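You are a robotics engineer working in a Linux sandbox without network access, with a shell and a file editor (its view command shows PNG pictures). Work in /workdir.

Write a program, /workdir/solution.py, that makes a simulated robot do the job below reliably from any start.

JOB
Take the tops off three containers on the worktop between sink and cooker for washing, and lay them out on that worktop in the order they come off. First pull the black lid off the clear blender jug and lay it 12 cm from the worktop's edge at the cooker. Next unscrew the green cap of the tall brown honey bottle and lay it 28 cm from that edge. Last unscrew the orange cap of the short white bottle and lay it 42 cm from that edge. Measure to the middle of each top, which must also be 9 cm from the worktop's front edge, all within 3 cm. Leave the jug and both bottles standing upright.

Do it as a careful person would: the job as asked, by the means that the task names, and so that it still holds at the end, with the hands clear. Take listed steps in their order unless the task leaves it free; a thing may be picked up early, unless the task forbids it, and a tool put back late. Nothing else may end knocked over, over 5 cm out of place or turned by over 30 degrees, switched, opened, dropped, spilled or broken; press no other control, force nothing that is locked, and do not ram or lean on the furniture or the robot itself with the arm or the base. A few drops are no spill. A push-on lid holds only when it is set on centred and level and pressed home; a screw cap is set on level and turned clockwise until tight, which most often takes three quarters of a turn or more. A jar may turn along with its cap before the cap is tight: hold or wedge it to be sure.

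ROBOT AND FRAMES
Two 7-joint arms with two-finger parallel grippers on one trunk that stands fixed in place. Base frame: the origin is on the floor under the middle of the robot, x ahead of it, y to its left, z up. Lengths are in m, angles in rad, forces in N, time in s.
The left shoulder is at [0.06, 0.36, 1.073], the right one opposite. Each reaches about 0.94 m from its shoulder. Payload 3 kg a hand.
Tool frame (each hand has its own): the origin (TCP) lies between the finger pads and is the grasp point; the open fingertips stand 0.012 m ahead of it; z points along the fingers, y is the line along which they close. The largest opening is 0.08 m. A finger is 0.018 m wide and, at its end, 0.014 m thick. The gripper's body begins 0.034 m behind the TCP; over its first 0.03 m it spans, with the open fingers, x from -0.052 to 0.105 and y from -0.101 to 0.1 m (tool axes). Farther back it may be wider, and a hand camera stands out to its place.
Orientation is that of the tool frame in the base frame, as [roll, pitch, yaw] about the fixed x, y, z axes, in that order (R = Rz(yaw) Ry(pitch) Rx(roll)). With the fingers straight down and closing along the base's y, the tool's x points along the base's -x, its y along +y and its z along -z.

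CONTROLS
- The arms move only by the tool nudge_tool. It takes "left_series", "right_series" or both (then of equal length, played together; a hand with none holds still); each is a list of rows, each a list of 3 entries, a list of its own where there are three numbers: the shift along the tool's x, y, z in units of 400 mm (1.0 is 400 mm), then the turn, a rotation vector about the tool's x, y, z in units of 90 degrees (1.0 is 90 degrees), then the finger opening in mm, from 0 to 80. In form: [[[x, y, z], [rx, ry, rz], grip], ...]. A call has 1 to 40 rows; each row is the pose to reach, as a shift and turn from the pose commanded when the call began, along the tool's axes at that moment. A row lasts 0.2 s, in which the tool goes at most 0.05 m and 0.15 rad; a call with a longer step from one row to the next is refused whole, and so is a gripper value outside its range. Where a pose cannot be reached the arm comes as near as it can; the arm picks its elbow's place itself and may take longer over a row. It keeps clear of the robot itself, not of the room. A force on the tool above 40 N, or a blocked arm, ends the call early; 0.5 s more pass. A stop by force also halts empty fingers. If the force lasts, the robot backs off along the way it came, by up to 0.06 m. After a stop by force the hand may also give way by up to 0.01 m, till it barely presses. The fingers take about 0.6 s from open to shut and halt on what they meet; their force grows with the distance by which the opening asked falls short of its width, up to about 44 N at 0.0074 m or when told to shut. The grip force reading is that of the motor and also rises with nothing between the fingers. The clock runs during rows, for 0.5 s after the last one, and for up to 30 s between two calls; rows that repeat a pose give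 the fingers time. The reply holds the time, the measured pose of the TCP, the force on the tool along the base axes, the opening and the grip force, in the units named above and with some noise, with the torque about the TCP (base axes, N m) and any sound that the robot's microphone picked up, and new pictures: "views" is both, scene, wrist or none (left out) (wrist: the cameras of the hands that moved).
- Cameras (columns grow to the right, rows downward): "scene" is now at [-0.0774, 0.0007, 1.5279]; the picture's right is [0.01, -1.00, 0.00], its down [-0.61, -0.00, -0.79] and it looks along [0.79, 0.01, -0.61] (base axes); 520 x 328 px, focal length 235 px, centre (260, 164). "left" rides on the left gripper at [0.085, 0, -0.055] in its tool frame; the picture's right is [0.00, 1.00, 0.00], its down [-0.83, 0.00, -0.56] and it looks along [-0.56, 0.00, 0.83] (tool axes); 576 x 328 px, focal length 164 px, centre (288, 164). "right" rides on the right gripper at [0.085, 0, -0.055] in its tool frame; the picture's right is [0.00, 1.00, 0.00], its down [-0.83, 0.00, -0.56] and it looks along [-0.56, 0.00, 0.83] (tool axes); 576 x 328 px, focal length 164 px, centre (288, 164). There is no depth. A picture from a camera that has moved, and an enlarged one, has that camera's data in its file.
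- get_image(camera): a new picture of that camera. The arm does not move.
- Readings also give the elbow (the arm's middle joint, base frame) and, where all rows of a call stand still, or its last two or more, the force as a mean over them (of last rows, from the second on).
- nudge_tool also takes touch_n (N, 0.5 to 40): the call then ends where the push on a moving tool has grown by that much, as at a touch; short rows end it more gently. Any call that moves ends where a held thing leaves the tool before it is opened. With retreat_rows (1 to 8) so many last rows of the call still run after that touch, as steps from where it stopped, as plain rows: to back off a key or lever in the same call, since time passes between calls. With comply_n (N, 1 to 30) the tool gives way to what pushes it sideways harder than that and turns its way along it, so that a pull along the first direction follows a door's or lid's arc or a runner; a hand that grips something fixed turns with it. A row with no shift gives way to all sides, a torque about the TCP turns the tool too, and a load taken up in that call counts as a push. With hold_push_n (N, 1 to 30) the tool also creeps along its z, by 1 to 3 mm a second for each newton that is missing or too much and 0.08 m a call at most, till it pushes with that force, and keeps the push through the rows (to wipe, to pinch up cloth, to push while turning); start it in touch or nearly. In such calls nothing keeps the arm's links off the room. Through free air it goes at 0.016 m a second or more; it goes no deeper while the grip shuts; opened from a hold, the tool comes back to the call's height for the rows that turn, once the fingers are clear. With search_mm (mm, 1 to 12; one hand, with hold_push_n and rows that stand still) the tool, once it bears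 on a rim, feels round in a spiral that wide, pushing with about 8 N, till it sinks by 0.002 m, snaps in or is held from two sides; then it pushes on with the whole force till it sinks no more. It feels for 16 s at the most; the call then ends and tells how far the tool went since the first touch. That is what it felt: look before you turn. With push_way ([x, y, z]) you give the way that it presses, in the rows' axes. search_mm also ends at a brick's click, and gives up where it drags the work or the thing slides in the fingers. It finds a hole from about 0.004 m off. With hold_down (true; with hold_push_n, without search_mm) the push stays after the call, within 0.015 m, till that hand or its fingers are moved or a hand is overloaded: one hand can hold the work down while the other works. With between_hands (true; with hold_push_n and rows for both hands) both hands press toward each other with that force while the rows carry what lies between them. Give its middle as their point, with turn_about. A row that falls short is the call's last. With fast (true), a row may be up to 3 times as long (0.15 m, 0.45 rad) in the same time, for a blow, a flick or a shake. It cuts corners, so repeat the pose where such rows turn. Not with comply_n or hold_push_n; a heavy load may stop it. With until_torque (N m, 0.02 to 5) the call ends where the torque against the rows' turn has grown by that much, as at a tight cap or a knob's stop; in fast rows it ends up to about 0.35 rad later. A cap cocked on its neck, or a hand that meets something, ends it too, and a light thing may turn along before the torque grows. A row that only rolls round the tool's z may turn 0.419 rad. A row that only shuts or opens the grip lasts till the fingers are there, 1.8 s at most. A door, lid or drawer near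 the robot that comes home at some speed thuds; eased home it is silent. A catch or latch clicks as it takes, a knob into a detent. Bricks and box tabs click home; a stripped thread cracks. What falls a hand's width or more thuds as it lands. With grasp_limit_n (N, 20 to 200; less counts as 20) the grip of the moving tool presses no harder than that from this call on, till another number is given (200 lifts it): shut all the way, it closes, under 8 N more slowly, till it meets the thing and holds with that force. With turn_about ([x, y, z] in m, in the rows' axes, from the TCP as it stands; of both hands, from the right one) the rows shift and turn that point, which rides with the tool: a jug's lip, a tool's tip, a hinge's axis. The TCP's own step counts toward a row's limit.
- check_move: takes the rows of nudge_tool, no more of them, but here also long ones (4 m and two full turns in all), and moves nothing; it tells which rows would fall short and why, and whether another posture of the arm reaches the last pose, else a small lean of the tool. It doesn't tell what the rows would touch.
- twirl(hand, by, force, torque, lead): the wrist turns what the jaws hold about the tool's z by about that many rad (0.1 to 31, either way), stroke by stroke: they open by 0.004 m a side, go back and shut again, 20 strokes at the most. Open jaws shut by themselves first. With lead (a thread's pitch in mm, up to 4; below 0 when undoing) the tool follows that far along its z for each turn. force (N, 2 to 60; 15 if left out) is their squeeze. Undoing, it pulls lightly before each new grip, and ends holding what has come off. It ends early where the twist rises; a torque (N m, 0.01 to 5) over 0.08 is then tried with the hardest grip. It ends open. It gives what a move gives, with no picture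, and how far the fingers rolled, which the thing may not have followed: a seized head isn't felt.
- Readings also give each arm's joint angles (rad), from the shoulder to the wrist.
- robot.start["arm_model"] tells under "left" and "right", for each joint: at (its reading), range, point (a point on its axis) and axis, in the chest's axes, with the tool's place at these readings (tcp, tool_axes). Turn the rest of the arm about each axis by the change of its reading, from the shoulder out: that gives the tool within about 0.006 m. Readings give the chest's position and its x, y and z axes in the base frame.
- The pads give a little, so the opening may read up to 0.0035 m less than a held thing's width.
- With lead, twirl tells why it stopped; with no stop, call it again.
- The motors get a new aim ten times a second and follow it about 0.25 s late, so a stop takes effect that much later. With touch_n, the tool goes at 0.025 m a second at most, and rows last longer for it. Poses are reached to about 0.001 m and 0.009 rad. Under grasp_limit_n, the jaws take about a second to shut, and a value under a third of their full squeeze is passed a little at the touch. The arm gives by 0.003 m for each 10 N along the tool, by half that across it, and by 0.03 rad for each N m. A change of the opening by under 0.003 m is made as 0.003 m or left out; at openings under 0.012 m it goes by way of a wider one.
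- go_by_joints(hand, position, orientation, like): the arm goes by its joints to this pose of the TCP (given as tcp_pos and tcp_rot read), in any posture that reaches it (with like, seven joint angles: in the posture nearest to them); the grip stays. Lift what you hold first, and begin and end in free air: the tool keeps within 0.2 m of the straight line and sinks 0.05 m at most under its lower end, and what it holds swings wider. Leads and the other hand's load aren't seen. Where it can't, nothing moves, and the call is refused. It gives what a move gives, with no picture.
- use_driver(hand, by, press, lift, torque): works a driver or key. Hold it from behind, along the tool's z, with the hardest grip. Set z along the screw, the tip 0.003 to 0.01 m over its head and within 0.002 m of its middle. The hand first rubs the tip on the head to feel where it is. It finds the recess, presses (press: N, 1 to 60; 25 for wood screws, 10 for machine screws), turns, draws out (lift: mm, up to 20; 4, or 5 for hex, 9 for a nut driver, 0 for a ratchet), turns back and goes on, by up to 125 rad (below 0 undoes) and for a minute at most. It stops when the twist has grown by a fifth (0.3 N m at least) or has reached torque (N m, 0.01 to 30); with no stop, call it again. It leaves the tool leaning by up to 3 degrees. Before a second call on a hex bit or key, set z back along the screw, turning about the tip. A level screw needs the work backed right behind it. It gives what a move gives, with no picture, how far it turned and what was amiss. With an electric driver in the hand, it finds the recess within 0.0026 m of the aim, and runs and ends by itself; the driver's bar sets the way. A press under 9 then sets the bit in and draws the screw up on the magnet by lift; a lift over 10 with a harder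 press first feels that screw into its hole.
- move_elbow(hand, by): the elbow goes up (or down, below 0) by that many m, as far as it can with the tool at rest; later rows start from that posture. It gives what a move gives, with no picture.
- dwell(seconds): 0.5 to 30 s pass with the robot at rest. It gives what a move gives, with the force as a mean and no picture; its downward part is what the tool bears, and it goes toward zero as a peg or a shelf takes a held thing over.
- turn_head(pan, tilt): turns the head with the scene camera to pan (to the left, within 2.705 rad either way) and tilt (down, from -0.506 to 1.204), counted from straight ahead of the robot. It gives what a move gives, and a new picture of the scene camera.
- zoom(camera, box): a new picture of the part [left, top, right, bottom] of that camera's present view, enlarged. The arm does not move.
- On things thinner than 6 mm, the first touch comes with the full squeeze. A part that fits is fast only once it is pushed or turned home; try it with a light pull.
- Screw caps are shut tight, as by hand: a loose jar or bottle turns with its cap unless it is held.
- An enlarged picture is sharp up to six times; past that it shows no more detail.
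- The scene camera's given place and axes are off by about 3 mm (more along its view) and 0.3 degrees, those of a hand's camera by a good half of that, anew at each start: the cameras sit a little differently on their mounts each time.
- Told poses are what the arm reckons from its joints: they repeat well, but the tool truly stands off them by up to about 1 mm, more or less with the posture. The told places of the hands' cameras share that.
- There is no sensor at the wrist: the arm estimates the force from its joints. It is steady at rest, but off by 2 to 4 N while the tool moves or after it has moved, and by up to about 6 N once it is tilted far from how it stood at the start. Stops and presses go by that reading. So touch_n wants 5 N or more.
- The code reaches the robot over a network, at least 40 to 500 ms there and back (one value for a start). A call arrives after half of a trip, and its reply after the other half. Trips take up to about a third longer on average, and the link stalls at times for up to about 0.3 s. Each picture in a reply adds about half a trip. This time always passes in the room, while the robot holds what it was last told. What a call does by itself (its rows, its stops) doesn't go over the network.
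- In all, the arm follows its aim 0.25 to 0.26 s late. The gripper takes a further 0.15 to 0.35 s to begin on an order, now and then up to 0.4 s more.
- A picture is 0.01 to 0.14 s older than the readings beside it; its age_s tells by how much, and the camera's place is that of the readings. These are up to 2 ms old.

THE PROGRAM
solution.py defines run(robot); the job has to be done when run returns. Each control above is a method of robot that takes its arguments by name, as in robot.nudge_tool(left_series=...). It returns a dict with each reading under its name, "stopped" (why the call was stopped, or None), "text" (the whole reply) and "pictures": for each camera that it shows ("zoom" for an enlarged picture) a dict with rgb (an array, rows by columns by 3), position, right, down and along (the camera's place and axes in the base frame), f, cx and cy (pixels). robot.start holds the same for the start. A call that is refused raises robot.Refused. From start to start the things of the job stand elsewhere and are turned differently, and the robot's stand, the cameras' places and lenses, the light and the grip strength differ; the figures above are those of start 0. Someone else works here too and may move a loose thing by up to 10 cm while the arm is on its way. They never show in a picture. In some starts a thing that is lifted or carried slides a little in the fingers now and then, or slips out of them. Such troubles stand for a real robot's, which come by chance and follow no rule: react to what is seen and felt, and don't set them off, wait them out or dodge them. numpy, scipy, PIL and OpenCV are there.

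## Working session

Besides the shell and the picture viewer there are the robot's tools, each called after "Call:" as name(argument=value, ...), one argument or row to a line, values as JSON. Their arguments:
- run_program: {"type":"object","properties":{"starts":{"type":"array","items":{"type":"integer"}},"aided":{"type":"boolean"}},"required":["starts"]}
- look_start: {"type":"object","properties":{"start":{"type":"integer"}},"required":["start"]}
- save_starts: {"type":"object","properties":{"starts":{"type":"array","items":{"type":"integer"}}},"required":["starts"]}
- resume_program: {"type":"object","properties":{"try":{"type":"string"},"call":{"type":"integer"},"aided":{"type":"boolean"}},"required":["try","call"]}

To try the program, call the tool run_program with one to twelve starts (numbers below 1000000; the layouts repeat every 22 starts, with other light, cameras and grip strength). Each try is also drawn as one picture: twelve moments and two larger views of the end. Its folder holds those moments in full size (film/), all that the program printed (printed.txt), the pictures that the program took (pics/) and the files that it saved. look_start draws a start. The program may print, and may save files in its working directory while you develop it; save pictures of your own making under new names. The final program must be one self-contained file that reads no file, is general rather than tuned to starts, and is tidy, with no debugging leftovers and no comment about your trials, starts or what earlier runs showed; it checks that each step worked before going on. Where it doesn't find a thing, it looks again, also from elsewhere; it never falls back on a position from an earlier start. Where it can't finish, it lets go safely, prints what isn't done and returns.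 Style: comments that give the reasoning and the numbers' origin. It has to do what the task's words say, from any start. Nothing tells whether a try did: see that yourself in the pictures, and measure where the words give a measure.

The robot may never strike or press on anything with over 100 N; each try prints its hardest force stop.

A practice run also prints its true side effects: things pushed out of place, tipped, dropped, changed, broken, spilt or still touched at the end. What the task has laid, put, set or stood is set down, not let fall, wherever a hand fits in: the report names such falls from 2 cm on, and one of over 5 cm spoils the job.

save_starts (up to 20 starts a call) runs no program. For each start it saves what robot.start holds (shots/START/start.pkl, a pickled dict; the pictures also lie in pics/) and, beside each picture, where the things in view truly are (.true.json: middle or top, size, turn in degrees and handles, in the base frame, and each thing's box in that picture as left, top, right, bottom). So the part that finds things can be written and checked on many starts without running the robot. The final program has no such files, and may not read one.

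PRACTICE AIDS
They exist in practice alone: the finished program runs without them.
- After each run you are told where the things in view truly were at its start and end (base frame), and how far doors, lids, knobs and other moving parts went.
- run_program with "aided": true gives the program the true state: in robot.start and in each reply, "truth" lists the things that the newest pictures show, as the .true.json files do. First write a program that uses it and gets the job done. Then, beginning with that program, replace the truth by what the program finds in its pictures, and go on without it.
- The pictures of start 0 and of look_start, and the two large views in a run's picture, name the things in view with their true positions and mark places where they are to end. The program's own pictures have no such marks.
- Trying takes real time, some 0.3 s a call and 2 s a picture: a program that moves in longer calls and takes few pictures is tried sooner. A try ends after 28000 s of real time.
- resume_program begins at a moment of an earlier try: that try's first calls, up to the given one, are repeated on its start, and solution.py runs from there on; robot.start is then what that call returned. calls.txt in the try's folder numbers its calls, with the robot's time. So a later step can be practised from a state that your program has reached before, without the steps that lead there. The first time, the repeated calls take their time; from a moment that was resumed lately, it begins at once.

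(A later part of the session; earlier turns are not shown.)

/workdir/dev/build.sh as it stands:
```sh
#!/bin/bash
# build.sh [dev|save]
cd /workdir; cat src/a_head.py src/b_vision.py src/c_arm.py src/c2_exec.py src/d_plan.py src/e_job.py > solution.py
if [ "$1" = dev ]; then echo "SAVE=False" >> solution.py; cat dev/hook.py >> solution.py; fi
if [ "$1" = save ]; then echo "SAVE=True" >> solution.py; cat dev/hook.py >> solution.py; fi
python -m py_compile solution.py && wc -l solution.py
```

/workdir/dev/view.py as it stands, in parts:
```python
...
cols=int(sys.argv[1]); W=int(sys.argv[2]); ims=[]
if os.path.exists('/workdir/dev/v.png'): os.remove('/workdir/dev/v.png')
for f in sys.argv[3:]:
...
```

```bash
cd /workdir && for s in 320 321 322; do grep -v TRUE runs/023_start$s/log.txt | sed -e 's/ F=.* w=/ w=/' -e 's/ q=[-0-9. ]*/ /' | cut -c1-150 | grep -v POSTURE | head -12; echo; done
```

```text
   5.8 l go_by 0  p=0.4196 0.4803 1.3298 w=0.0799 g=0.1 
  11.7 r go_by 0  p=0.4201 -0.4797 1.3305 w=0.0799 g=0.0 
  14.9 r go_by 0  p=0.4500 -0.2460 1.3300 w=0.0799 g=0.0 
  16.3 r go_by 0  p=0.4910 -0.2389 1.2502 w=0.0799 g=0.1 
   corner 0.5722 -0.3389 2 1
      see r jug*[7 0|0.77|13] honey bottle*[3 5|0.95|11] white bottle*[1 5|0.97|10]
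      see r jug[7 0|0.43|13] honey bottle-[3 5|0.16|11] white bottle*[2 7|0.92|12]
  18.9 r go_by 0  p=0.4190 -0.4798 1.3299 w=0.0799 g=0.0 
  21.4 l go_by 0  p=0.4756 0.1421 1.2496 w=0.0799 g=0.0 
      see l jug-[7 0|0.20|13] honey bottle-[3 5|0.12|11] white bottle*[1 1|1.00|5]
      see lZ white bottle*[-0 1|0.98|5]
  24.3 l go_by 0  p=0.4195 0.4805 1.3300 w=0.0799 g=0.0 

   6.3 l go_by 0  p=0.4202 0.4797 1.3301 w=0.08 g=0.1 
  11.5 r go_by 0  p=0.4196 -0.4795 1.3299 w=0.08 g=0.1 
  16.5 r go_by 0  p=0.4500 -0.2455 1.3305 w=0.08 g=0.0 
  19.1 r go_by 0  p=0.4936 -0.2381 1.2501 w=0.08 g=0.2 
   corner 0.5745 -0.3365 4 4
      see r jug*[13 3|0.86|11] honey bottle-[?|0.00|inf] white bottle*[7 13|0.98|9]
      see r jug[13 3|0.47|11] honey bottle-[?|0.00|inf] white bottle*[12 25|0.94|11]
  22.9 r go_by 0  p=0.4200 -0.4800 1.3298 w=0.08 g=0.0 
  25.9 l go_by 0  p=0.4775 0.1440 1.2500 w=0.08 g=0.1 
      see l jug-[13 3|0.11|11] honey bottle-[?|0.00|inf] white bottle*[1 -0|1.00|5]
      see lZ white bottle*[0 -0|1.00|5]
  30.8 l go_by 0  p=0.4198 0.4799 1.3301 w=0.08 g=0.0 

   5.9 l go_by 0  p=0.4202 0.4798 1.3303 w=0.0801 g=0.0 
  12.2 r go_by 0  p=0.4200 -0.4796 1.3299 w=0.0801 g=0.0 
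  15.5 r go_by 0  p=0.4505 -0.2456 1.3296 w=0.0801 g=0.0 
  17.1 r go_by 0  p=0.4908 -0.1858 1.2498 w=0.0801 g=0.2 
   corner 0.5724 -0.2861 2 4
      see r jug*[10 4|0.88|10] honey bottle*[3 11|0.95|13] white bottle*[2 9|0.99|9]
      see r jug[10 4|0.50|10] honey bottle[3 11|0.73|13] white bottle*[5 17|0.97|8]
  20.1 r go_by 0  p=0.4196 -0.4801 1.3300 w=0.0801 g=0.0 
  22.4 l go_by 0  p=0.4757 0.1946 1.2495 w=0.0801 g=0.0 
      see l jug-[10 4|0.26|10] honey bottle*[-0 1|0.92|7] white bottle*[1 0|0.98|4]
      see lZ honey bottle*[-1 -0|0.95|6]
      see lZ white bottle*[-0 -0|1.00|4]
```

```bash
cd /workdir && dev/build.sh && (python -m pyflakes solution.py 2>&1 | head); grep -n -i "truth\|open(\|pickle\|debug\|trial\| runs\b" solution.py; md5sum solution.py
```

```text
1146 solution.py
python3.13: No module named pyflakes
1012:    def open(self, kind):
7041c744405842fdeb5ca7d0153b96f1  solution.py
```

Call:
run_program(
  starts=[400,401,402,403,404,405,406,407,408,409,410],
)

```text
start 400: the program ran to its end; ended at 411 s after 236 calls; force stops 0; side effects: none; picture: runs/024_start400/film.png
truly, at the start (base frame, m): blender lid middle [0.85, -0.142, 1.14], turned -105.0 degrees; sink worktop top [0.78, 0.02, 0.9], turned -90.0 degrees; honey bottle middle [0.873, 0.166, 1.006], turned -70.0 degrees; honey bottle cap middle [0.873, 0.166, 1.108], turned -70.0 degrees; sweetener bottle middle [0.87, 0.274, 0.958], turned 19.0 degrees; sweetener bottle cap middle [0.87, 0.274, 1.011], turned 19.0 degrees; blender jug middle [0.85, -0.169, 1.015], turned -90.0 degrees
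truly, at the end (base frame, m): blender lid middle [0.661, -0.219, 0.918], turned -105.0 degrees; sink worktop top [0.78, 0.02, 0.9], turned -90.0 degrees; honey bottle middle [0.875, 0.167, 1.006], turned -70.0 degrees; honey bottle cap middle [0.661, -0.059, 0.908], turned -36.0 degrees; sweetener bottle middle [0.87, 0.274, 0.958], turned 17.0 degrees; sweetener bottle cap middle [0.661, 0.08, 0.908], turned -30.0 degrees; front left burner knob middle [0.531, -0.43, 0.838], turned to 0.0 degrees (shut 0.0, open 160.0)
truly, parts that move: cutlery drawer slides from 0 (shut) to 390 (open) mm: 0 at the start, 0 to 0 on the way, 0 at the end; front left burner knob turns from 0 (shut) to 160 (open) degrees: 0 at the start, 0 to 0 on the way, 0 at the end; back left burner knob turns from 0 (shut) to 160 (open) degrees: 0 at the start, 0 to 0 on the way, 0 at the end; soap dispenser pump slides from 0 (shut) to 13 (open) mm: -0 at the start, -0 to -0 on the way, -0 at the end; cold tap turns from 0 (shut) to 70 (open) degrees: 0 at the start, 0 to 0 on the way, 0 at the end; utensil drawer slides from 0 (shut) to 390 (open) mm: 0 at the start, 0 to 0 on the way, 0 at the end; hot tap turns from 0 (shut) to 70 (open) degrees: 0 at the start, 0 to 0 on the way, 0 at the end
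The three tops are laid out.

start 401: the program ran to its end; ended at 403 s after 239 calls; force stops 0; side effects: none; picture: runs/024_start401/film.png
truly, at the start (base frame, m): blender lid middle [0.9, -0.21, 1.14], turned -105.0 degrees; sink worktop top [0.83, -0.03, 0.9], turned -90.0 degrees; honey bottle middle [0.803, -0.078, 1.006], turned -110.0 degrees; honey bottle cap middle [0.803, -0.078, 1.108], turned -110.0 degrees; sweetener bottle middle [0.755, 0.094, 0.958], turned 3.0 degrees; sweetener bottle cap middle [0.755, 0.094, 1.011], turned 3.0 degrees
truly, at the end (base frame, m): blender lid middle [0.71, -0.266, 0.918], turned -105.0 degrees; sink worktop top [0.83, -0.03, 0.9], turned -90.0 degrees; honey bottle middle [0.803, -0.077, 1.006], turned -110.0 degrees; honey bottle cap middle [0.707, -0.104, 0.908], turned -81.0 degrees; sweetener bottle middle [0.754, 0.092, 0.958], turned 2.0 degrees; sweetener bottle cap middle [0.709, 0.034, 0.908], turned 68.0 degrees
truly, parts that move: front left burner knob turns from 0 (shut) to 160 (open) degrees: 0 at the start, 0 to 0 on the way, 0 at the end; cutlery drawer slides from 0 (shut) to 390 (open) mm: 0 at the start, 0 to 0 on the way, 0 at the end; back left burner knob turns from 0 (shut) to 160 (open) degrees: 0 at the start, 0 to 0 on the way, 0 at the end; soap dispenser pump slides from 0 (shut) to 13 (open) mm: -0 at the start, -0 to -0 on the way, -0 at the end; cold tap turns from 0 (shut) to 70 (open) degrees: 0 at the start, 0 to 0 on the way, 0 at the end; utensil drawer slides from 0 (shut) to 390 (open) mm: 0 at the start, 0 to 0 on the way, 0 at the end
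The three tops are laid out.

start 402: the program ran to its end; ended at 371 s after 202 calls; force stops 0; side effects: none; picture: runs/024_start402/film.png
truly, at the start (base frame, m): blender lid middle [0.85, -0.107, 1.14], turned -105.0 degrees; sink worktop top [0.78, 0.07, 0.9], turned -90.0 degrees; honey bottle middle [0.913, 0.152, 1.006], turned 129.0 degrees; honey bottle cap middle [0.913, 0.152, 1.108], turned 130.0 degrees; sweetener bottle middle [0.755, 0.245, 0.958], turned -77.0 degrees; sweetener bottle cap middle [0.755, 0.245, 1.011], turned -77.0 degrees
truly, at the end (base frame, m): blender lid middle [0.661, -0.165, 0.918], turned -107.0 degrees; sink worktop top [0.78, 0.07, 0.9], turned -90.0 degrees; honey bottle middle [0.913, 0.152, 1.006], turned 130.0 degrees; honey bottle cap middle [0.661, -0.005, 0.908], turned 101.0 degrees; sweetener bottle middle [0.755, 0.244, 0.958], turned -76.0 degrees; sweetener bottle cap middle [0.66, 0.134, 0.908], turned 64.0 degrees; front left burner knob middle [0.531, -0.38, 0.838], turned to 0.0 degrees (shut 0.0, open 160.0); back left burner knob middle [0.531, -0.465, 0.838], turned to 0.0 degrees (shut 0.0, open 160.0)
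truly, parts that move: front left burner knob turns from 0 (shut) to 160 (open) degrees: 0 at the start, 0 to 0 on the way, 0 at the end; cutlery drawer slides from 0 (shut) to 390 (open) mm: 0 at the start, 0 to 0 on the way, 0 at the end; back left burner knob turns from 0 (shut) to 160 (open) degrees: 0 at the start, 0 to 0 on the way, 0 at the end; soap dispenser pump slides from 0 (shut) to 13 (open) mm: -0 at the start, -0 to -0 on the way, -0 at the end; cold tap turns from 0 (shut) to 70 (open) degrees: 0 at the start, 0 to 0 on the way, 0 at the end; utensil drawer slides from 0 (shut) to 390 (open) mm: 0 at the start, 0 to 0 on the way, 0 at the end
The three tops are laid out.

start 403: the program ran to its end; ended at 483 s after 231 calls; force stops 0; side effects: none; picture: runs/024_start403/film.png
truly, at the start (base frame, m): blender lid middle [0.9, -0.101, 1.14], turned -105.0 degrees; sink worktop top [0.83, 0.02, 0.9], turned -90.0 degrees; honey bottle middle [0.782, 0.166, 1.006], turned 45.0 degrees; honey bottle cap middle [0.782, 0.166, 1.108], turned 45.0 degrees; sweetener bottle middle [0.825, 0.302, 0.958], turned -60.0 degrees; sweetener bottle cap middle [0.825, 0.302, 1.011], turned -60.0 degrees
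truly, at the end (base frame, m): blender lid middle [0.712, -0.219, 0.918], turned -105.0 degrees; sink worktop top [0.83, 0.02, 0.9], turned -90.0 degrees; honey bottle middle [0.782, 0.167, 1.006], turned 46.0 degrees; honey bottle cap middle [0.712, -0.059, 0.908], turned 0.0 degrees; sweetener bottle middle [0.824, 0.302, 0.958], turned -60.0 degrees; sweetener bottle cap middle [0.712, 0.08, 0.908], turned 83.0 degrees; front left burner knob middle [0.581, -0.43, 0.838], turned to 0.0 degrees (shut 0.0, open 160.0)
truly, parts that move: cutlery drawer slides from 0 (shut) to 390 (open) mm: 0 at the start, 0 to 0 on the way, 0 at the end; front left burner knob turns from 0 (shut) to 160 (open) degrees: 0 at the start, 0 to 0 on the way, 0 at the end; back left burner knob turns from 0 (shut) to 160 (open) degrees: 0 at the start, 0 to 0 on the way, 0 at the end; soap dispenser pump slides from 0 (shut) to 13 (open) mm: -0 at the start, -0 to -0 on the way, -0 at the end; utensil drawer slides from 0 (shut) to 390 (open) mm: 0 at the start, 0 to 0 on the way, 0 at the end; cold tap turns from 0 (shut) to 70 (open) degrees: 0 at the start, 0 to 0 on the way, 0 at the end; hot tap turns from 0 (shut) to 70 (open) degrees: 0 at the start, 0 to 0 on the way, 0 at the end
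The three tops are laid out.

start 404: the program ran to its end; ended at 429 s after 238 calls; force stops 0; side effects: none; picture: runs/024_start404/film.png
truly, at the start (base frame, m): blender lid middle [0.85, -0.175, 1.14], turned -105.0 degrees; sink worktop top [0.78, -0.03, 0.9], turned -90.0 degrees; honey bottle middle [0.896, -0.044, 1.006], turned -20.0 degrees; honey bottle cap middle [0.896, -0.044, 1.108], turned -20.0 degrees; sweetener bottle middle [0.939, 0.285, 0.958], turned 7.0 degrees; sweetener bottle cap middle [0.939, 0.285, 1.011], turned 7.0 degrees
truly, at the end (base frame, m): blender lid middle [0.663, -0.265, 0.918], turned -105.0 degrees; sink worktop top [0.78, -0.03, 0.9], turned -90.0 degrees; honey bottle middle [0.896, -0.043, 1.006], turned -20.0 degrees; honey bottle cap middle [0.662, -0.106, 0.908], turned 6.0 degrees; sweetener bottle middle [0.94, 0.285, 0.958], turned 6.0 degrees; sweetener bottle cap middle [0.661, 0.035, 0.908], turned -131.0 degrees
truly, parts that move: cutlery drawer slides from 0 (shut) to 390 (open) mm: 0 at the start, 0 to 0 on the way, 0 at the end; front left burner knob turns from 0 (shut) to 160 (open) degrees: 0 at the start, 0 to 0 on the way, 0 at the end; back left burner knob turns from 0 (shut) to 160 (open) degrees: 0 at the start, 0 to 0 on the way, 0 at the end; soap dispenser pump slides from 0 (shut) to 13 (open) mm: -0 at the start, -0 to -0 on the way, -0 at the end; utensil drawer slides from 0 (shut) to 390 (open) mm: 0 at the start, 0 to 0 on the way, 0 at the end; cold tap turns from 0 (shut) to 70 (open) degrees: 0 at the start, 0 to 0 on the way, 0 at the end; hot tap turns from 0 (shut) to 70 (open) degrees: 0 at the start, 0 to 0 on the way, 0 at the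 end
The three tops are laid out.

start 405: the program ran to its end; ended at 374 s after 199 calls; force stops 0; side effects: none; picture: runs/024_start405/film.png
truly, at the start (base frame, m): blender lid middle [0.8, -0.093, 1.14], turned -105.0 degrees; sink worktop top [0.73, 0.02, 0.9], turned -90.0 degrees; honey bottle middle [0.827, 0.033, 1.006], turned -14.0 degrees; honey bottle cap middle [0.827, 0.033, 1.108], turned -14.0 degrees; sweetener bottle middle [0.615, 0.298, 0.958], turned 22.0 degrees; sweetener bottle cap middle [0.615, 0.298, 1.011], turned 22.0 degrees
truly, at the end (base frame, m): blender lid middle [0.612, -0.217, 0.918], turned -105.0 degrees; sink worktop top [0.73, 0.02, 0.9], turned -90.0 degrees; honey bottle middle [0.827, 0.033, 1.006], turned -14.0 degrees; honey bottle cap middle [0.613, -0.058, 0.908], turned 10.0 degrees; sweetener bottle middle [0.615, 0.298, 0.958], turned 22.0 degrees; sweetener bottle cap middle [0.612, 0.083, 0.908], turned -57.0 degrees; front left burner knob middle [0.481, -0.43, 0.838], turned to 0.0 degrees (shut 0.0, open 160.0)
truly, parts that move: cutlery drawer slides from 0 (shut) to 390 (open) mm: 0 at the start, 0 to 0 on the way, 0 at the end; front left burner knob turns from 0 (shut) to 160 (open) degrees: 0 at the start, 0 to 0 on the way, 0 at the end; back left burner knob turns from 0 (shut) to 160 (open) degrees: 0 at the start, 0 to 0 on the way, 0 at the end; soap dispenser pump slides from 0 (shut) to 13 (open) mm: -0 at the start, -0 to -0 on the way, -0 at the end; utensil drawer slides from 0 (shut) to 390 (open) mm: 0 at the start, 0 to 0 on the way, 0 at the end; cold tap turns from 0 (shut) to 70 (open) degrees: 0 at the start, 0 to 0 on the way, 0 at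 the end
The three tops are laid out.

start 406: the program ran to its end; ended at 528 s after 258 calls; force stops 0; side effects: none; picture: runs/024_start406/film.png
truly, at the start (base frame, m): blender lid middle [0.85, -0.139, 1.14], turned -105.0 degrees; sink worktop top [0.78, 0.02, 0.9], turned -90.0 degrees; honey bottle middle [0.96, 0.257, 1.006], turned 54.0 degrees; honey bottle cap middle [0.96, 0.257, 1.108], turned 54.0 degrees; sweetener bottle middle [0.869, 0.012, 0.958], turned -109.0 degrees; sweetener bottle cap middle [0.869, 0.012, 1.011], turned -109.0 degrees
truly, at the end (base frame, m): blender lid middle [0.661, -0.217, 0.918], turned -105.0 degrees; sink worktop top [0.78, 0.02, 0.9], turned -90.0 degrees; honey bottle middle [0.96, 0.257, 1.006], turned 49.0 degrees; honey bottle cap middle [0.661, -0.058, 0.908], turned 72.0 degrees; sweetener bottle middle [0.867, 0.012, 0.958], turned -112.0 degrees; sweetener bottle cap middle [0.662, 0.082, 0.908], turned -84.0 degrees; front left burner knob middle [0.531, -0.43, 0.838], turned to 0.0 degrees (shut 0.0, open 160.0)
truly, parts that move: cutlery drawer slides from 0 (shut) to 390 (open) mm: 0 at the start, 0 to 0 on the way, 0 at the end; front left burner knob turns from 0 (shut) to 160 (open) degrees: 0 at the start, 0 to 0 on the way, 0 at the end; back left burner knob turns from 0 (shut) to 160 (open) degrees: 0 at the start, 0 to 0 on the way, 0 at the end; soap dispenser pump slides from 0 (shut) to 13 (open) mm: -0 at the start, -0 to -0 on the way, -0 at the end; cold tap turns from 0 (shut) to 70 (open) degrees: 0 at the start, 0 to 0 on the way, 0 at the end; hot tap turns from 0 (shut) to 70 (open) degrees: 0 at the start, 0 to 0 on the way, 0 at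 the end; utensil drawer slides from 0 (shut) to 390 (open) mm: 0 at the start, 0 to 0 on the way, 0 at the end
A try to put the white bottle back failed: the open white bottle slipped from the fingers.
The three tops are laid out.

start 407: the program ran to its end; ended at 446 s after 237 calls; force stops 0; side effects: none; picture: runs/024_start407/film.png
truly, at the start (base frame, m): blender lid middle [0.9, -0.096, 1.14], turned -105.0 degrees; sink worktop top [0.83, 0.02, 0.9], turned -90.0 degrees; honey bottle middle [0.955, 0.224, 1.006], turned 176.0 degrees; honey bottle cap middle [0.955, 0.224, 1.108], turned 176.0 degrees; sweetener bottle middle [0.645, 0.18, 0.958], turned -96.0 degrees; sweetener bottle cap middle [0.645, 0.18, 1.011], turned -96.0 degrees
truly, at the end (base frame, m): blender lid middle [0.71, -0.219, 0.918], turned -105.0 degrees; sink worktop top [0.83, 0.02, 0.9], turned -90.0 degrees; honey bottle middle [0.954, 0.224, 1.006], turned 176.0 degrees; honey bottle cap middle [0.713, -0.058, 0.908], turned -128.0 degrees; sweetener bottle middle [0.646, 0.18, 0.958], turned -93.0 degrees; sweetener bottle cap middle [0.714, 0.081, 0.908], turned -132.0 degrees; front left burner knob middle [0.581, -0.43, 0.838], turned to 0.0 degrees (shut 0.0, open 160.0)
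truly, parts that move: cutlery drawer slides from 0 (shut) to 390 (open) mm: 0 at the start, 0 to 0 on the way, 0 at the end; front left burner knob turns from 0 (shut) to 160 (open) degrees: 0 at the start, 0 to 0 on the way, 0 at the end; back left burner knob turns from 0 (shut) to 160 (open) degrees: 0 at the start, 0 to 0 on the way, 0 at the end; soap dispenser pump slides from 0 (shut) to 13 (open) mm: -0 at the start, -0 to -0 on the way, -0 at the end; cold tap turns from 0 (shut) to 70 (open) degrees: 0 at the start, 0 to 0 on the way, 0 at the end; hot tap turns from 0 (shut) to 70 (open) degrees: 0 at the start, 0 to 0 on the way, 0 at the end; utensil drawer slides from 0 (shut) to 390 (open) mm: 0 at the start, 0 to 0 on the way, 0 at the end
The three tops are laid out.

start 408: the program ran to its end; ended at 336 s after 197 calls; force stops 0; side effects: none; picture: runs/024_start408/film.png
truly, at the start (base frame, m): blender lid middle [0.85, -0.148, 1.14], turned -105.0 degrees; sink worktop top [0.78, 0.02, 0.9], turned -90.0 degrees; honey bottle middle [0.914, 0.008, 1.006], turned -120.0 degrees; honey bottle cap middle [0.914, 0.008, 1.108], turned -120.0 degrees; sweetener bottle middle [0.702, 0.256, 0.958], turned -38.0 degrees; sweetener bottle cap middle [0.702, 0.256, 1.011], turned -38.0 degrees
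truly, at the end (base frame, m): blender lid middle [0.664, -0.219, 0.918], turned -105.0 degrees; sink worktop top [0.78, 0.02, 0.9], turned -90.0 degrees; honey bottle middle [0.914, 0.009, 1.006], turned -120.0 degrees; honey bottle cap middle [0.664, -0.06, 0.908], turned -136.0 degrees; sweetener bottle middle [0.702, 0.256, 0.958], turned -38.0 degrees; sweetener bottle cap middle [0.664, 0.081, 0.908], turned -68.0 degrees; front left burner knob middle [0.531, -0.43, 0.838], turned to 0.0 degrees (shut 0.0, open 160.0)
truly, parts that move: cutlery drawer slides from 0 (shut) to 390 (open) mm: 0 at the start, 0 to 0 on the way, 0 at the end; front left burner knob turns from 0 (shut) to 160 (open) degrees: 0 at the start, 0 to 0 on the way, 0 at the end; back left burner knob turns from 0 (shut) to 160 (open) degrees: 0 at the start, 0 to 0 on the way, 0 at the end; soap dispenser pump slides from 0 (shut) to 13 (open) mm: -0 at the start, -0 to -0 on the way, -0 at the end; utensil drawer slides from 0 (shut) to 390 (open) mm: 0 at the start, 0 to 0 on the way, 0 at the end; cold tap turns from 0 (shut) to 70 (open) degrees: 0 at the start, 0 to 0 on the way, 0 at the end
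The three tops are laid out.

start 409: the program ran to its end; ended at 353 s after 197 calls; force stops 0; side effects: none; picture: runs/024_start409/film.png
truly, at the start (base frame, m): blender lid middle [0.874, -0.19, 1.14], turned -105.0 degrees; sink worktop top [0.78, 0.02, 0.9], turned -90.0 degrees; honey bottle middle [0.935, 0.178, 1.006], turned 125.0 degrees; honey bottle cap middle [0.935, 0.178, 1.108], turned 126.0 degrees; sweetener bottle middle [0.735, 0.212, 0.958], turned -120.0 degrees; sweetener bottle cap middle [0.735, 0.212, 1.011], turned -120.0 degrees
truly, at the end (base frame, m): blender lid middle [0.663, -0.219, 0.918], turned -101.0 degrees; sink worktop top [0.78, 0.02, 0.9], turned -90.0 degrees; honey bottle middle [0.935, 0.179, 1.006], turned 126.0 degrees; honey bottle cap middle [0.661, -0.056, 0.908], turned 83.0 degrees; sweetener bottle middle [0.736, 0.21, 0.958], turned -121.0 degrees; sweetener bottle cap middle [0.661, 0.082, 0.908], turned -122.0 degrees; front left burner knob middle [0.531, -0.43, 0.838], turned to 0.0 degrees (shut 0.0, open 160.0)
truly, parts that move: front left burner knob turns from 0 (shut) to 160 (open) degrees: 0 at the start, 0 to 0 on the way, 0 at the end; cutlery drawer slides from 0 (shut) to 390 (open) mm: 0 at the start, 0 to 0 on the way, 0 at the end; back left burner knob turns from 0 (shut) to 160 (open) degrees: 0 at the start, 0 to 0 on the way, 0 at the end; soap dispenser pump slides from 0 (shut) to 13 (open) mm: -0 at the start, -0 to -0 on the way, -0 at the end; cold tap turns from 0 (shut) to 70 (open) degrees: 0 at the start, 0 to 0 on the way, 0 at the end; utensil drawer slides from 0 (shut) to 390 (open) mm: 0 at the start, 0 to 0 on the way, 0 at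 the end
The three tops are laid out.

start 410: the program ran to its end; ended at 436 s after 237 calls; force stops 0; side effects: none; picture: runs/024_start410/film.png
truly, at the start (base frame, m): blender lid middle [0.85, -0.113, 1.14], turned -105.0 degrees; sink worktop top [0.78, 0.07, 0.9], turned -90.0 degrees; honey bottle middle [0.751, 0.27, 1.006], turned 95.0 degrees; honey bottle cap middle [0.751, 0.27, 1.108], turned 95.0 degrees; sweetener bottle middle [0.644, 0.223, 0.958], turned 78.0 degrees; sweetener bottle cap middle [0.644, 0.223, 1.011], turned 77.0 degrees
truly, at the end (base frame, m): blender lid middle [0.662, -0.166, 0.918], turned -105.0 degrees; sink worktop top [0.78, 0.07, 0.9], turned -90.0 degrees; honey bottle middle [0.752, 0.27, 1.006], turned 95.0 degrees; honey bottle cap middle [0.663, -0.006, 0.908], turned 125.0 degrees; sweetener bottle middle [0.643, 0.223, 0.958], turned 76.0 degrees; sweetener bottle cap middle [0.662, 0.133, 0.908], turned 88.0 degrees; front left burner knob middle [0.531, -0.38, 0.838], turned to 0.0 degrees (shut 0.0, open 160.0); back left burner knob middle [0.531, -0.465, 0.838], turned to 0.0 degrees (shut 0.0, open 160.0)
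truly, parts that move: front left burner knob turns from 0 (shut) to 160 (open) degrees: 0 at the start, 0 to 0 on the way, 0 at the end; cutlery drawer slides from 0 (shut) to 390 (open) mm: 0 at the start, 0 to 0 on the way, 0 at the end; back left burner knob turns from 0 (shut) to 160 (open) degrees: 0 at the start, 0 to 0 on the way, 0 at the end; soap dispenser pump slides from 0 (shut) to 13 (open) mm: -0 at the start, -0 to -0 on the way, -0 at the end; cold tap turns from 0 (shut) to 70 (open) degrees: 0 at the start, 0 to 0 on the way, 0 at the end; utensil drawer slides from 0 (shut) to 390 (open) mm: 0 at the start, 0 to 0 on the way, 0 at the end
The three tops are laid out.
```

```bash
cd /workdir && cat > dev/ends.py <<'EOF'
import sys,glob,cv2,numpy as np
ims=[]
for f in sorted(glob.glob(f'/workdir/runs/{sys.argv[1]}_*/film.png')):
    im=cv2.imread(f)[600:,:640]
    fs=sorted(glob.glob(f[:-8]+'film/*'))
    im=cv2.imread([x for x in fs if x.endswith(('png','jpg'))][-1]) if len(sys.argv)>2 else im
    h,w=im.shape[:2]; im=cv2.resize(im[int(.27*h):int(.72*h),int(.25*w):int(.75*w)],(400,225),interpolation=cv2.INTER_CUBIC)
    cv2.putText(im,f.split('/')[-2][4:],(4,16),0,0.55,(0,0,255),2); ims.append(im)
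while len(ims)%4: ims.append(0*ims[0])
cv2.imwrite('/workdir/dev/v.png',np.vstack([np.hstack(ims[i:i+4]) for i in range(0,len(ims),4)]))
EOF
ls runs/024_start400/film | tr '\n' ' '; python dev/ends.py 024 raw
```

```text
00_0s.png 01_19s.png 02_43s.png 03_62s.png 04_94s.png 05_118s.png 06_147s.png 07_184s.png 08_232s.png 09_276s.png 10_342s.png 11_411s.png 
```

View /workdir/dev/v.png

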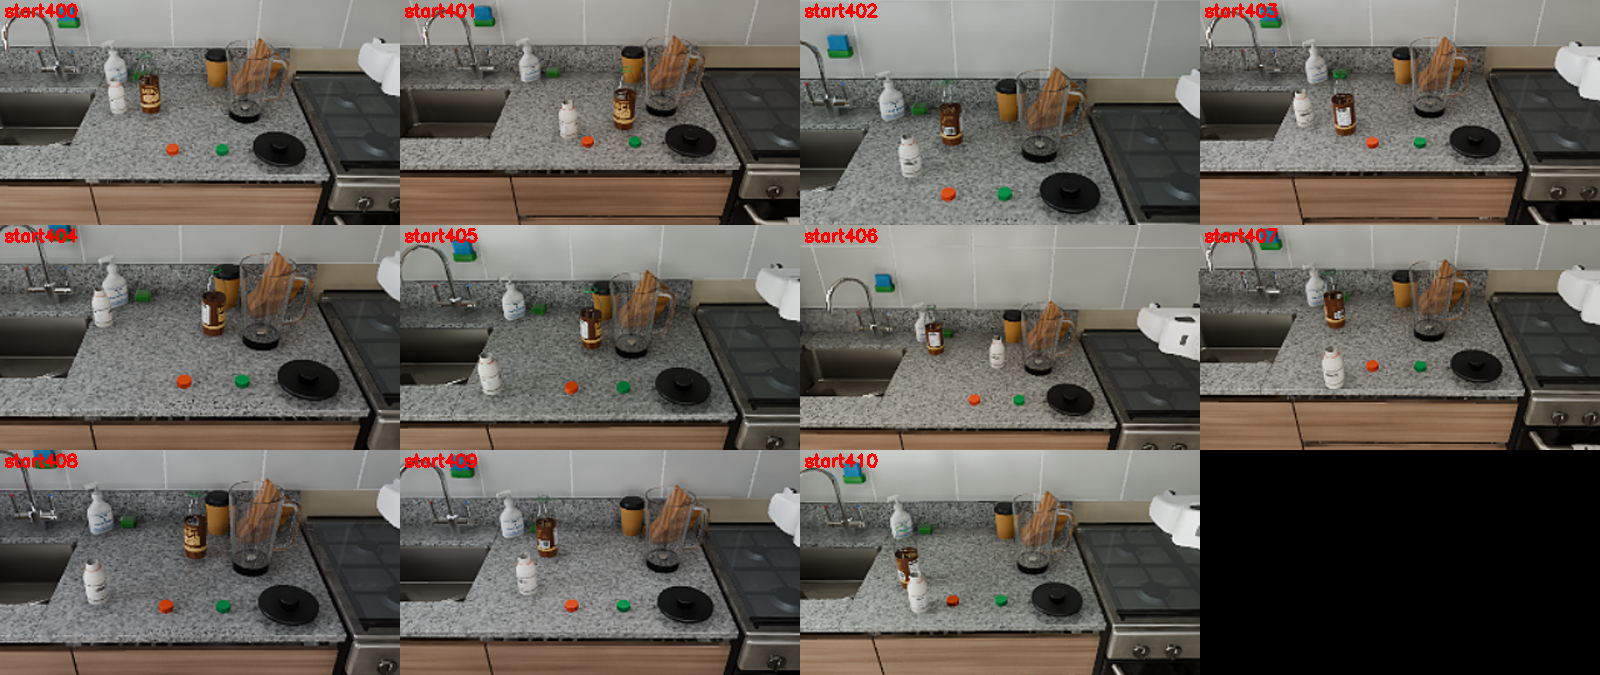

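Call:
run_program(
  starts=[411,412,413,414,415,416,417,418,419,420,421],
)

```text
start 411: the simulator could not run this start; take another

start 412: the simulator could not run this start; take another

start 413: the simulator could not run this start; take another

start 414: the simulator could not run this start; take another

start 415: the simulator could not run this start; take another

start 416: the simulator could not run this start; take another

start 417: the simulator could not run this start; take another

start 418: the simulator could not run this start; take another

start 419: the simulator could not run this start; take another

start 420: the simulator could not run this start; take another

start 421: the simulator could not run this start; take another
```

```bash
cd /workdir; md5sum solution.py; ls runs | tail -4; df -h /workdir /tmp | cat; du -sh runs; free -g | head -2
```

```text
7041c744405842fdeb5ca7d0153b96f1  solution.py
025_start415
025_start416
025_start418
025_start420
Filesystem      Size  Used Avail Use% Mounted on
/dev/vda        252G  3.9G   78G   5% /
/dev/vda        252G  3.9G   78G   5% /
2.5G	runs
               total        used        free      shared  buff/cache   available
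Mem:               3           0           3           0           0           3
```

Call:
run_program(
  starts=[433,434],
)

```text
start 433: the program ran to its end; ended at 333 s after 191 calls; force stops 0; side effects: none; picture: runs/026_start433/film.png
truly, at the start (base frame, m): blender lid middle [0.8, -0.125, 1.14], turned -105.0 degrees; sink worktop top [0.73, 0.02, 0.9], turned -90.0 degrees; honey bottle middle [0.835, 0.254, 1.006], turned -140.0 degrees; honey bottle cap middle [0.835, 0.254, 1.108], turned -140.0 degrees; sweetener bottle middle [0.601, 0.334, 0.958], turned -85.0 degrees; sweetener bottle cap middle [0.601, 0.334, 1.011], turned -85.0 degrees
truly, at the end (base frame, m): blender lid middle [0.611, -0.216, 0.918], turned -105.0 degrees; sink worktop top [0.73, 0.02, 0.9], turned -90.0 degrees; honey bottle middle [0.835, 0.254, 1.006], turned -140.0 degrees; honey bottle cap middle [0.609, -0.055, 0.908], turned -113.0 degrees; sweetener bottle middle [0.601, 0.334, 0.958], turned -85.0 degrees; sweetener bottle cap middle [0.609, 0.085, 0.908], turned -136.0 degrees; front left burner knob middle [0.481, -0.43, 0.838], turned to 0.0 degrees (shut 0.0, open 160.0)
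truly, parts that move: cutlery drawer slides from 0 (shut) to 390 (open) mm: 0 at the start, 0 to 0 on the way, 0 at the end; front left burner knob turns from 0 (shut) to 160 (open) degrees: 0 at the start, 0 to 0 on the way, 0 at the end; back left burner knob turns from 0 (shut) to 160 (open) degrees: 0 at the start, 0 to 0 on the way, 0 at the end; soap dispenser pump slides from 0 (shut) to 13 (open) mm: -0 at the start, -0 to -0 on the way, -0 at the end; cold tap turns from 0 (shut) to 70 (open) degrees: 0 at the start, 0 to 0 on the way, 0 at the end; hot tap turns from 0 (shut) to 70 (open) degrees: 0 at the start, 0 to 0 on the way, 0 at the end; utensil drawer slides from 0 (shut) to 390 (open) mm: 0 at the start, 0 to 0 on the way, 0 at the end
The three tops are laid out.

start 434: the program ran to its end; ended at 410 s after 237 calls; force stops 0; side effects: none; picture: runs/026_start434/film.png
truly, at the start (base frame, m): blender lid middle [0.8, -0.16, 1.14], turned -105.0 degrees; sink worktop top [0.73, 0.02, 0.9], turned -90.0 degrees; honey bottle middle [0.816, 0.216, 1.006], turned 37.0 degrees; honey bottle cap middle [0.816, 0.216, 1.108], turned 37.0 degrees; sweetener bottle middle [0.845, 0.056, 0.958], turned 73.0 degrees; sweetener bottle cap middle [0.845, 0.056, 1.011], turned 73.0 degrees
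truly, at the end (base frame, m): blender lid middle [0.611, -0.216, 0.918], turned -104.0 degrees; sink worktop top [0.73, 0.02, 0.9], turned -90.0 degrees; honey bottle middle [0.816, 0.215, 1.006], turned 36.0 degrees; honey bottle cap middle [0.612, -0.057, 0.908], turned 60.0 degrees; sweetener bottle middle [0.844, 0.055, 0.958], turned 73.0 degrees; sweetener bottle cap middle [0.61, 0.082, 0.908], turned 22.0 degrees; blender jug middle [0.8, -0.187, 1.015], turned -90.0 degrees; front left burner knob middle [0.481, -0.43, 0.838], turned to 0.0 degrees (shut 0.0, open 160.0)
truly, parts that move: front left burner knob turns from 0 (shut) to 160 (open) degrees: 0 at the start, 0 to 0 on the way, 0 at the end; cutlery drawer slides from 0 (shut) to 390 (open) mm: 0 at the start, 0 to 0 on the way, 0 at the end; back left burner knob turns from 0 (shut) to 160 (open) degrees: 0 at the start, 0 to 0 on the way, 0 at the end; soap dispenser pump slides from 0 (shut) to 13 (open) mm: -0 at the start, -0 to -0 on the way, -0 at the end; cold tap turns from 0 (shut) to 70 (open) degrees: 0 at the start, 0 to 0 on the way, 0 at the end; utensil drawer slides from 0 (shut) to 390 (open) mm: 0 at the start, 0 to 0 on the way, 0 at the end
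The three tops are laid out.
```

```bash
cd /workdir && for d in runs/025_*; do echo "$d: $(ls $d | tr '\n' ' ') calls=$(cat $d/calls.txt 2>/dev/null | wc -l) $(cat $d/printed.txt 2>/dev/null | head -3)"; done
```

```text
runs/025_start411: pics printed.txt solution.py  calls=0 
runs/025_start412: pics printed.txt solution.py  calls=0 
runs/025_start413: pics printed.txt solution.py  calls=0 
runs/025_start414: pics printed.txt solution.py  calls=0 
runs/025_start415: pics printed.txt solution.py  calls=0 
runs/025_start416: pics printed.txt solution.py  calls=0 
runs/025_start418: pics printed.txt solution.py  calls=0 
runs/025_start420: pics printed.txt solution.py  calls=0 
```

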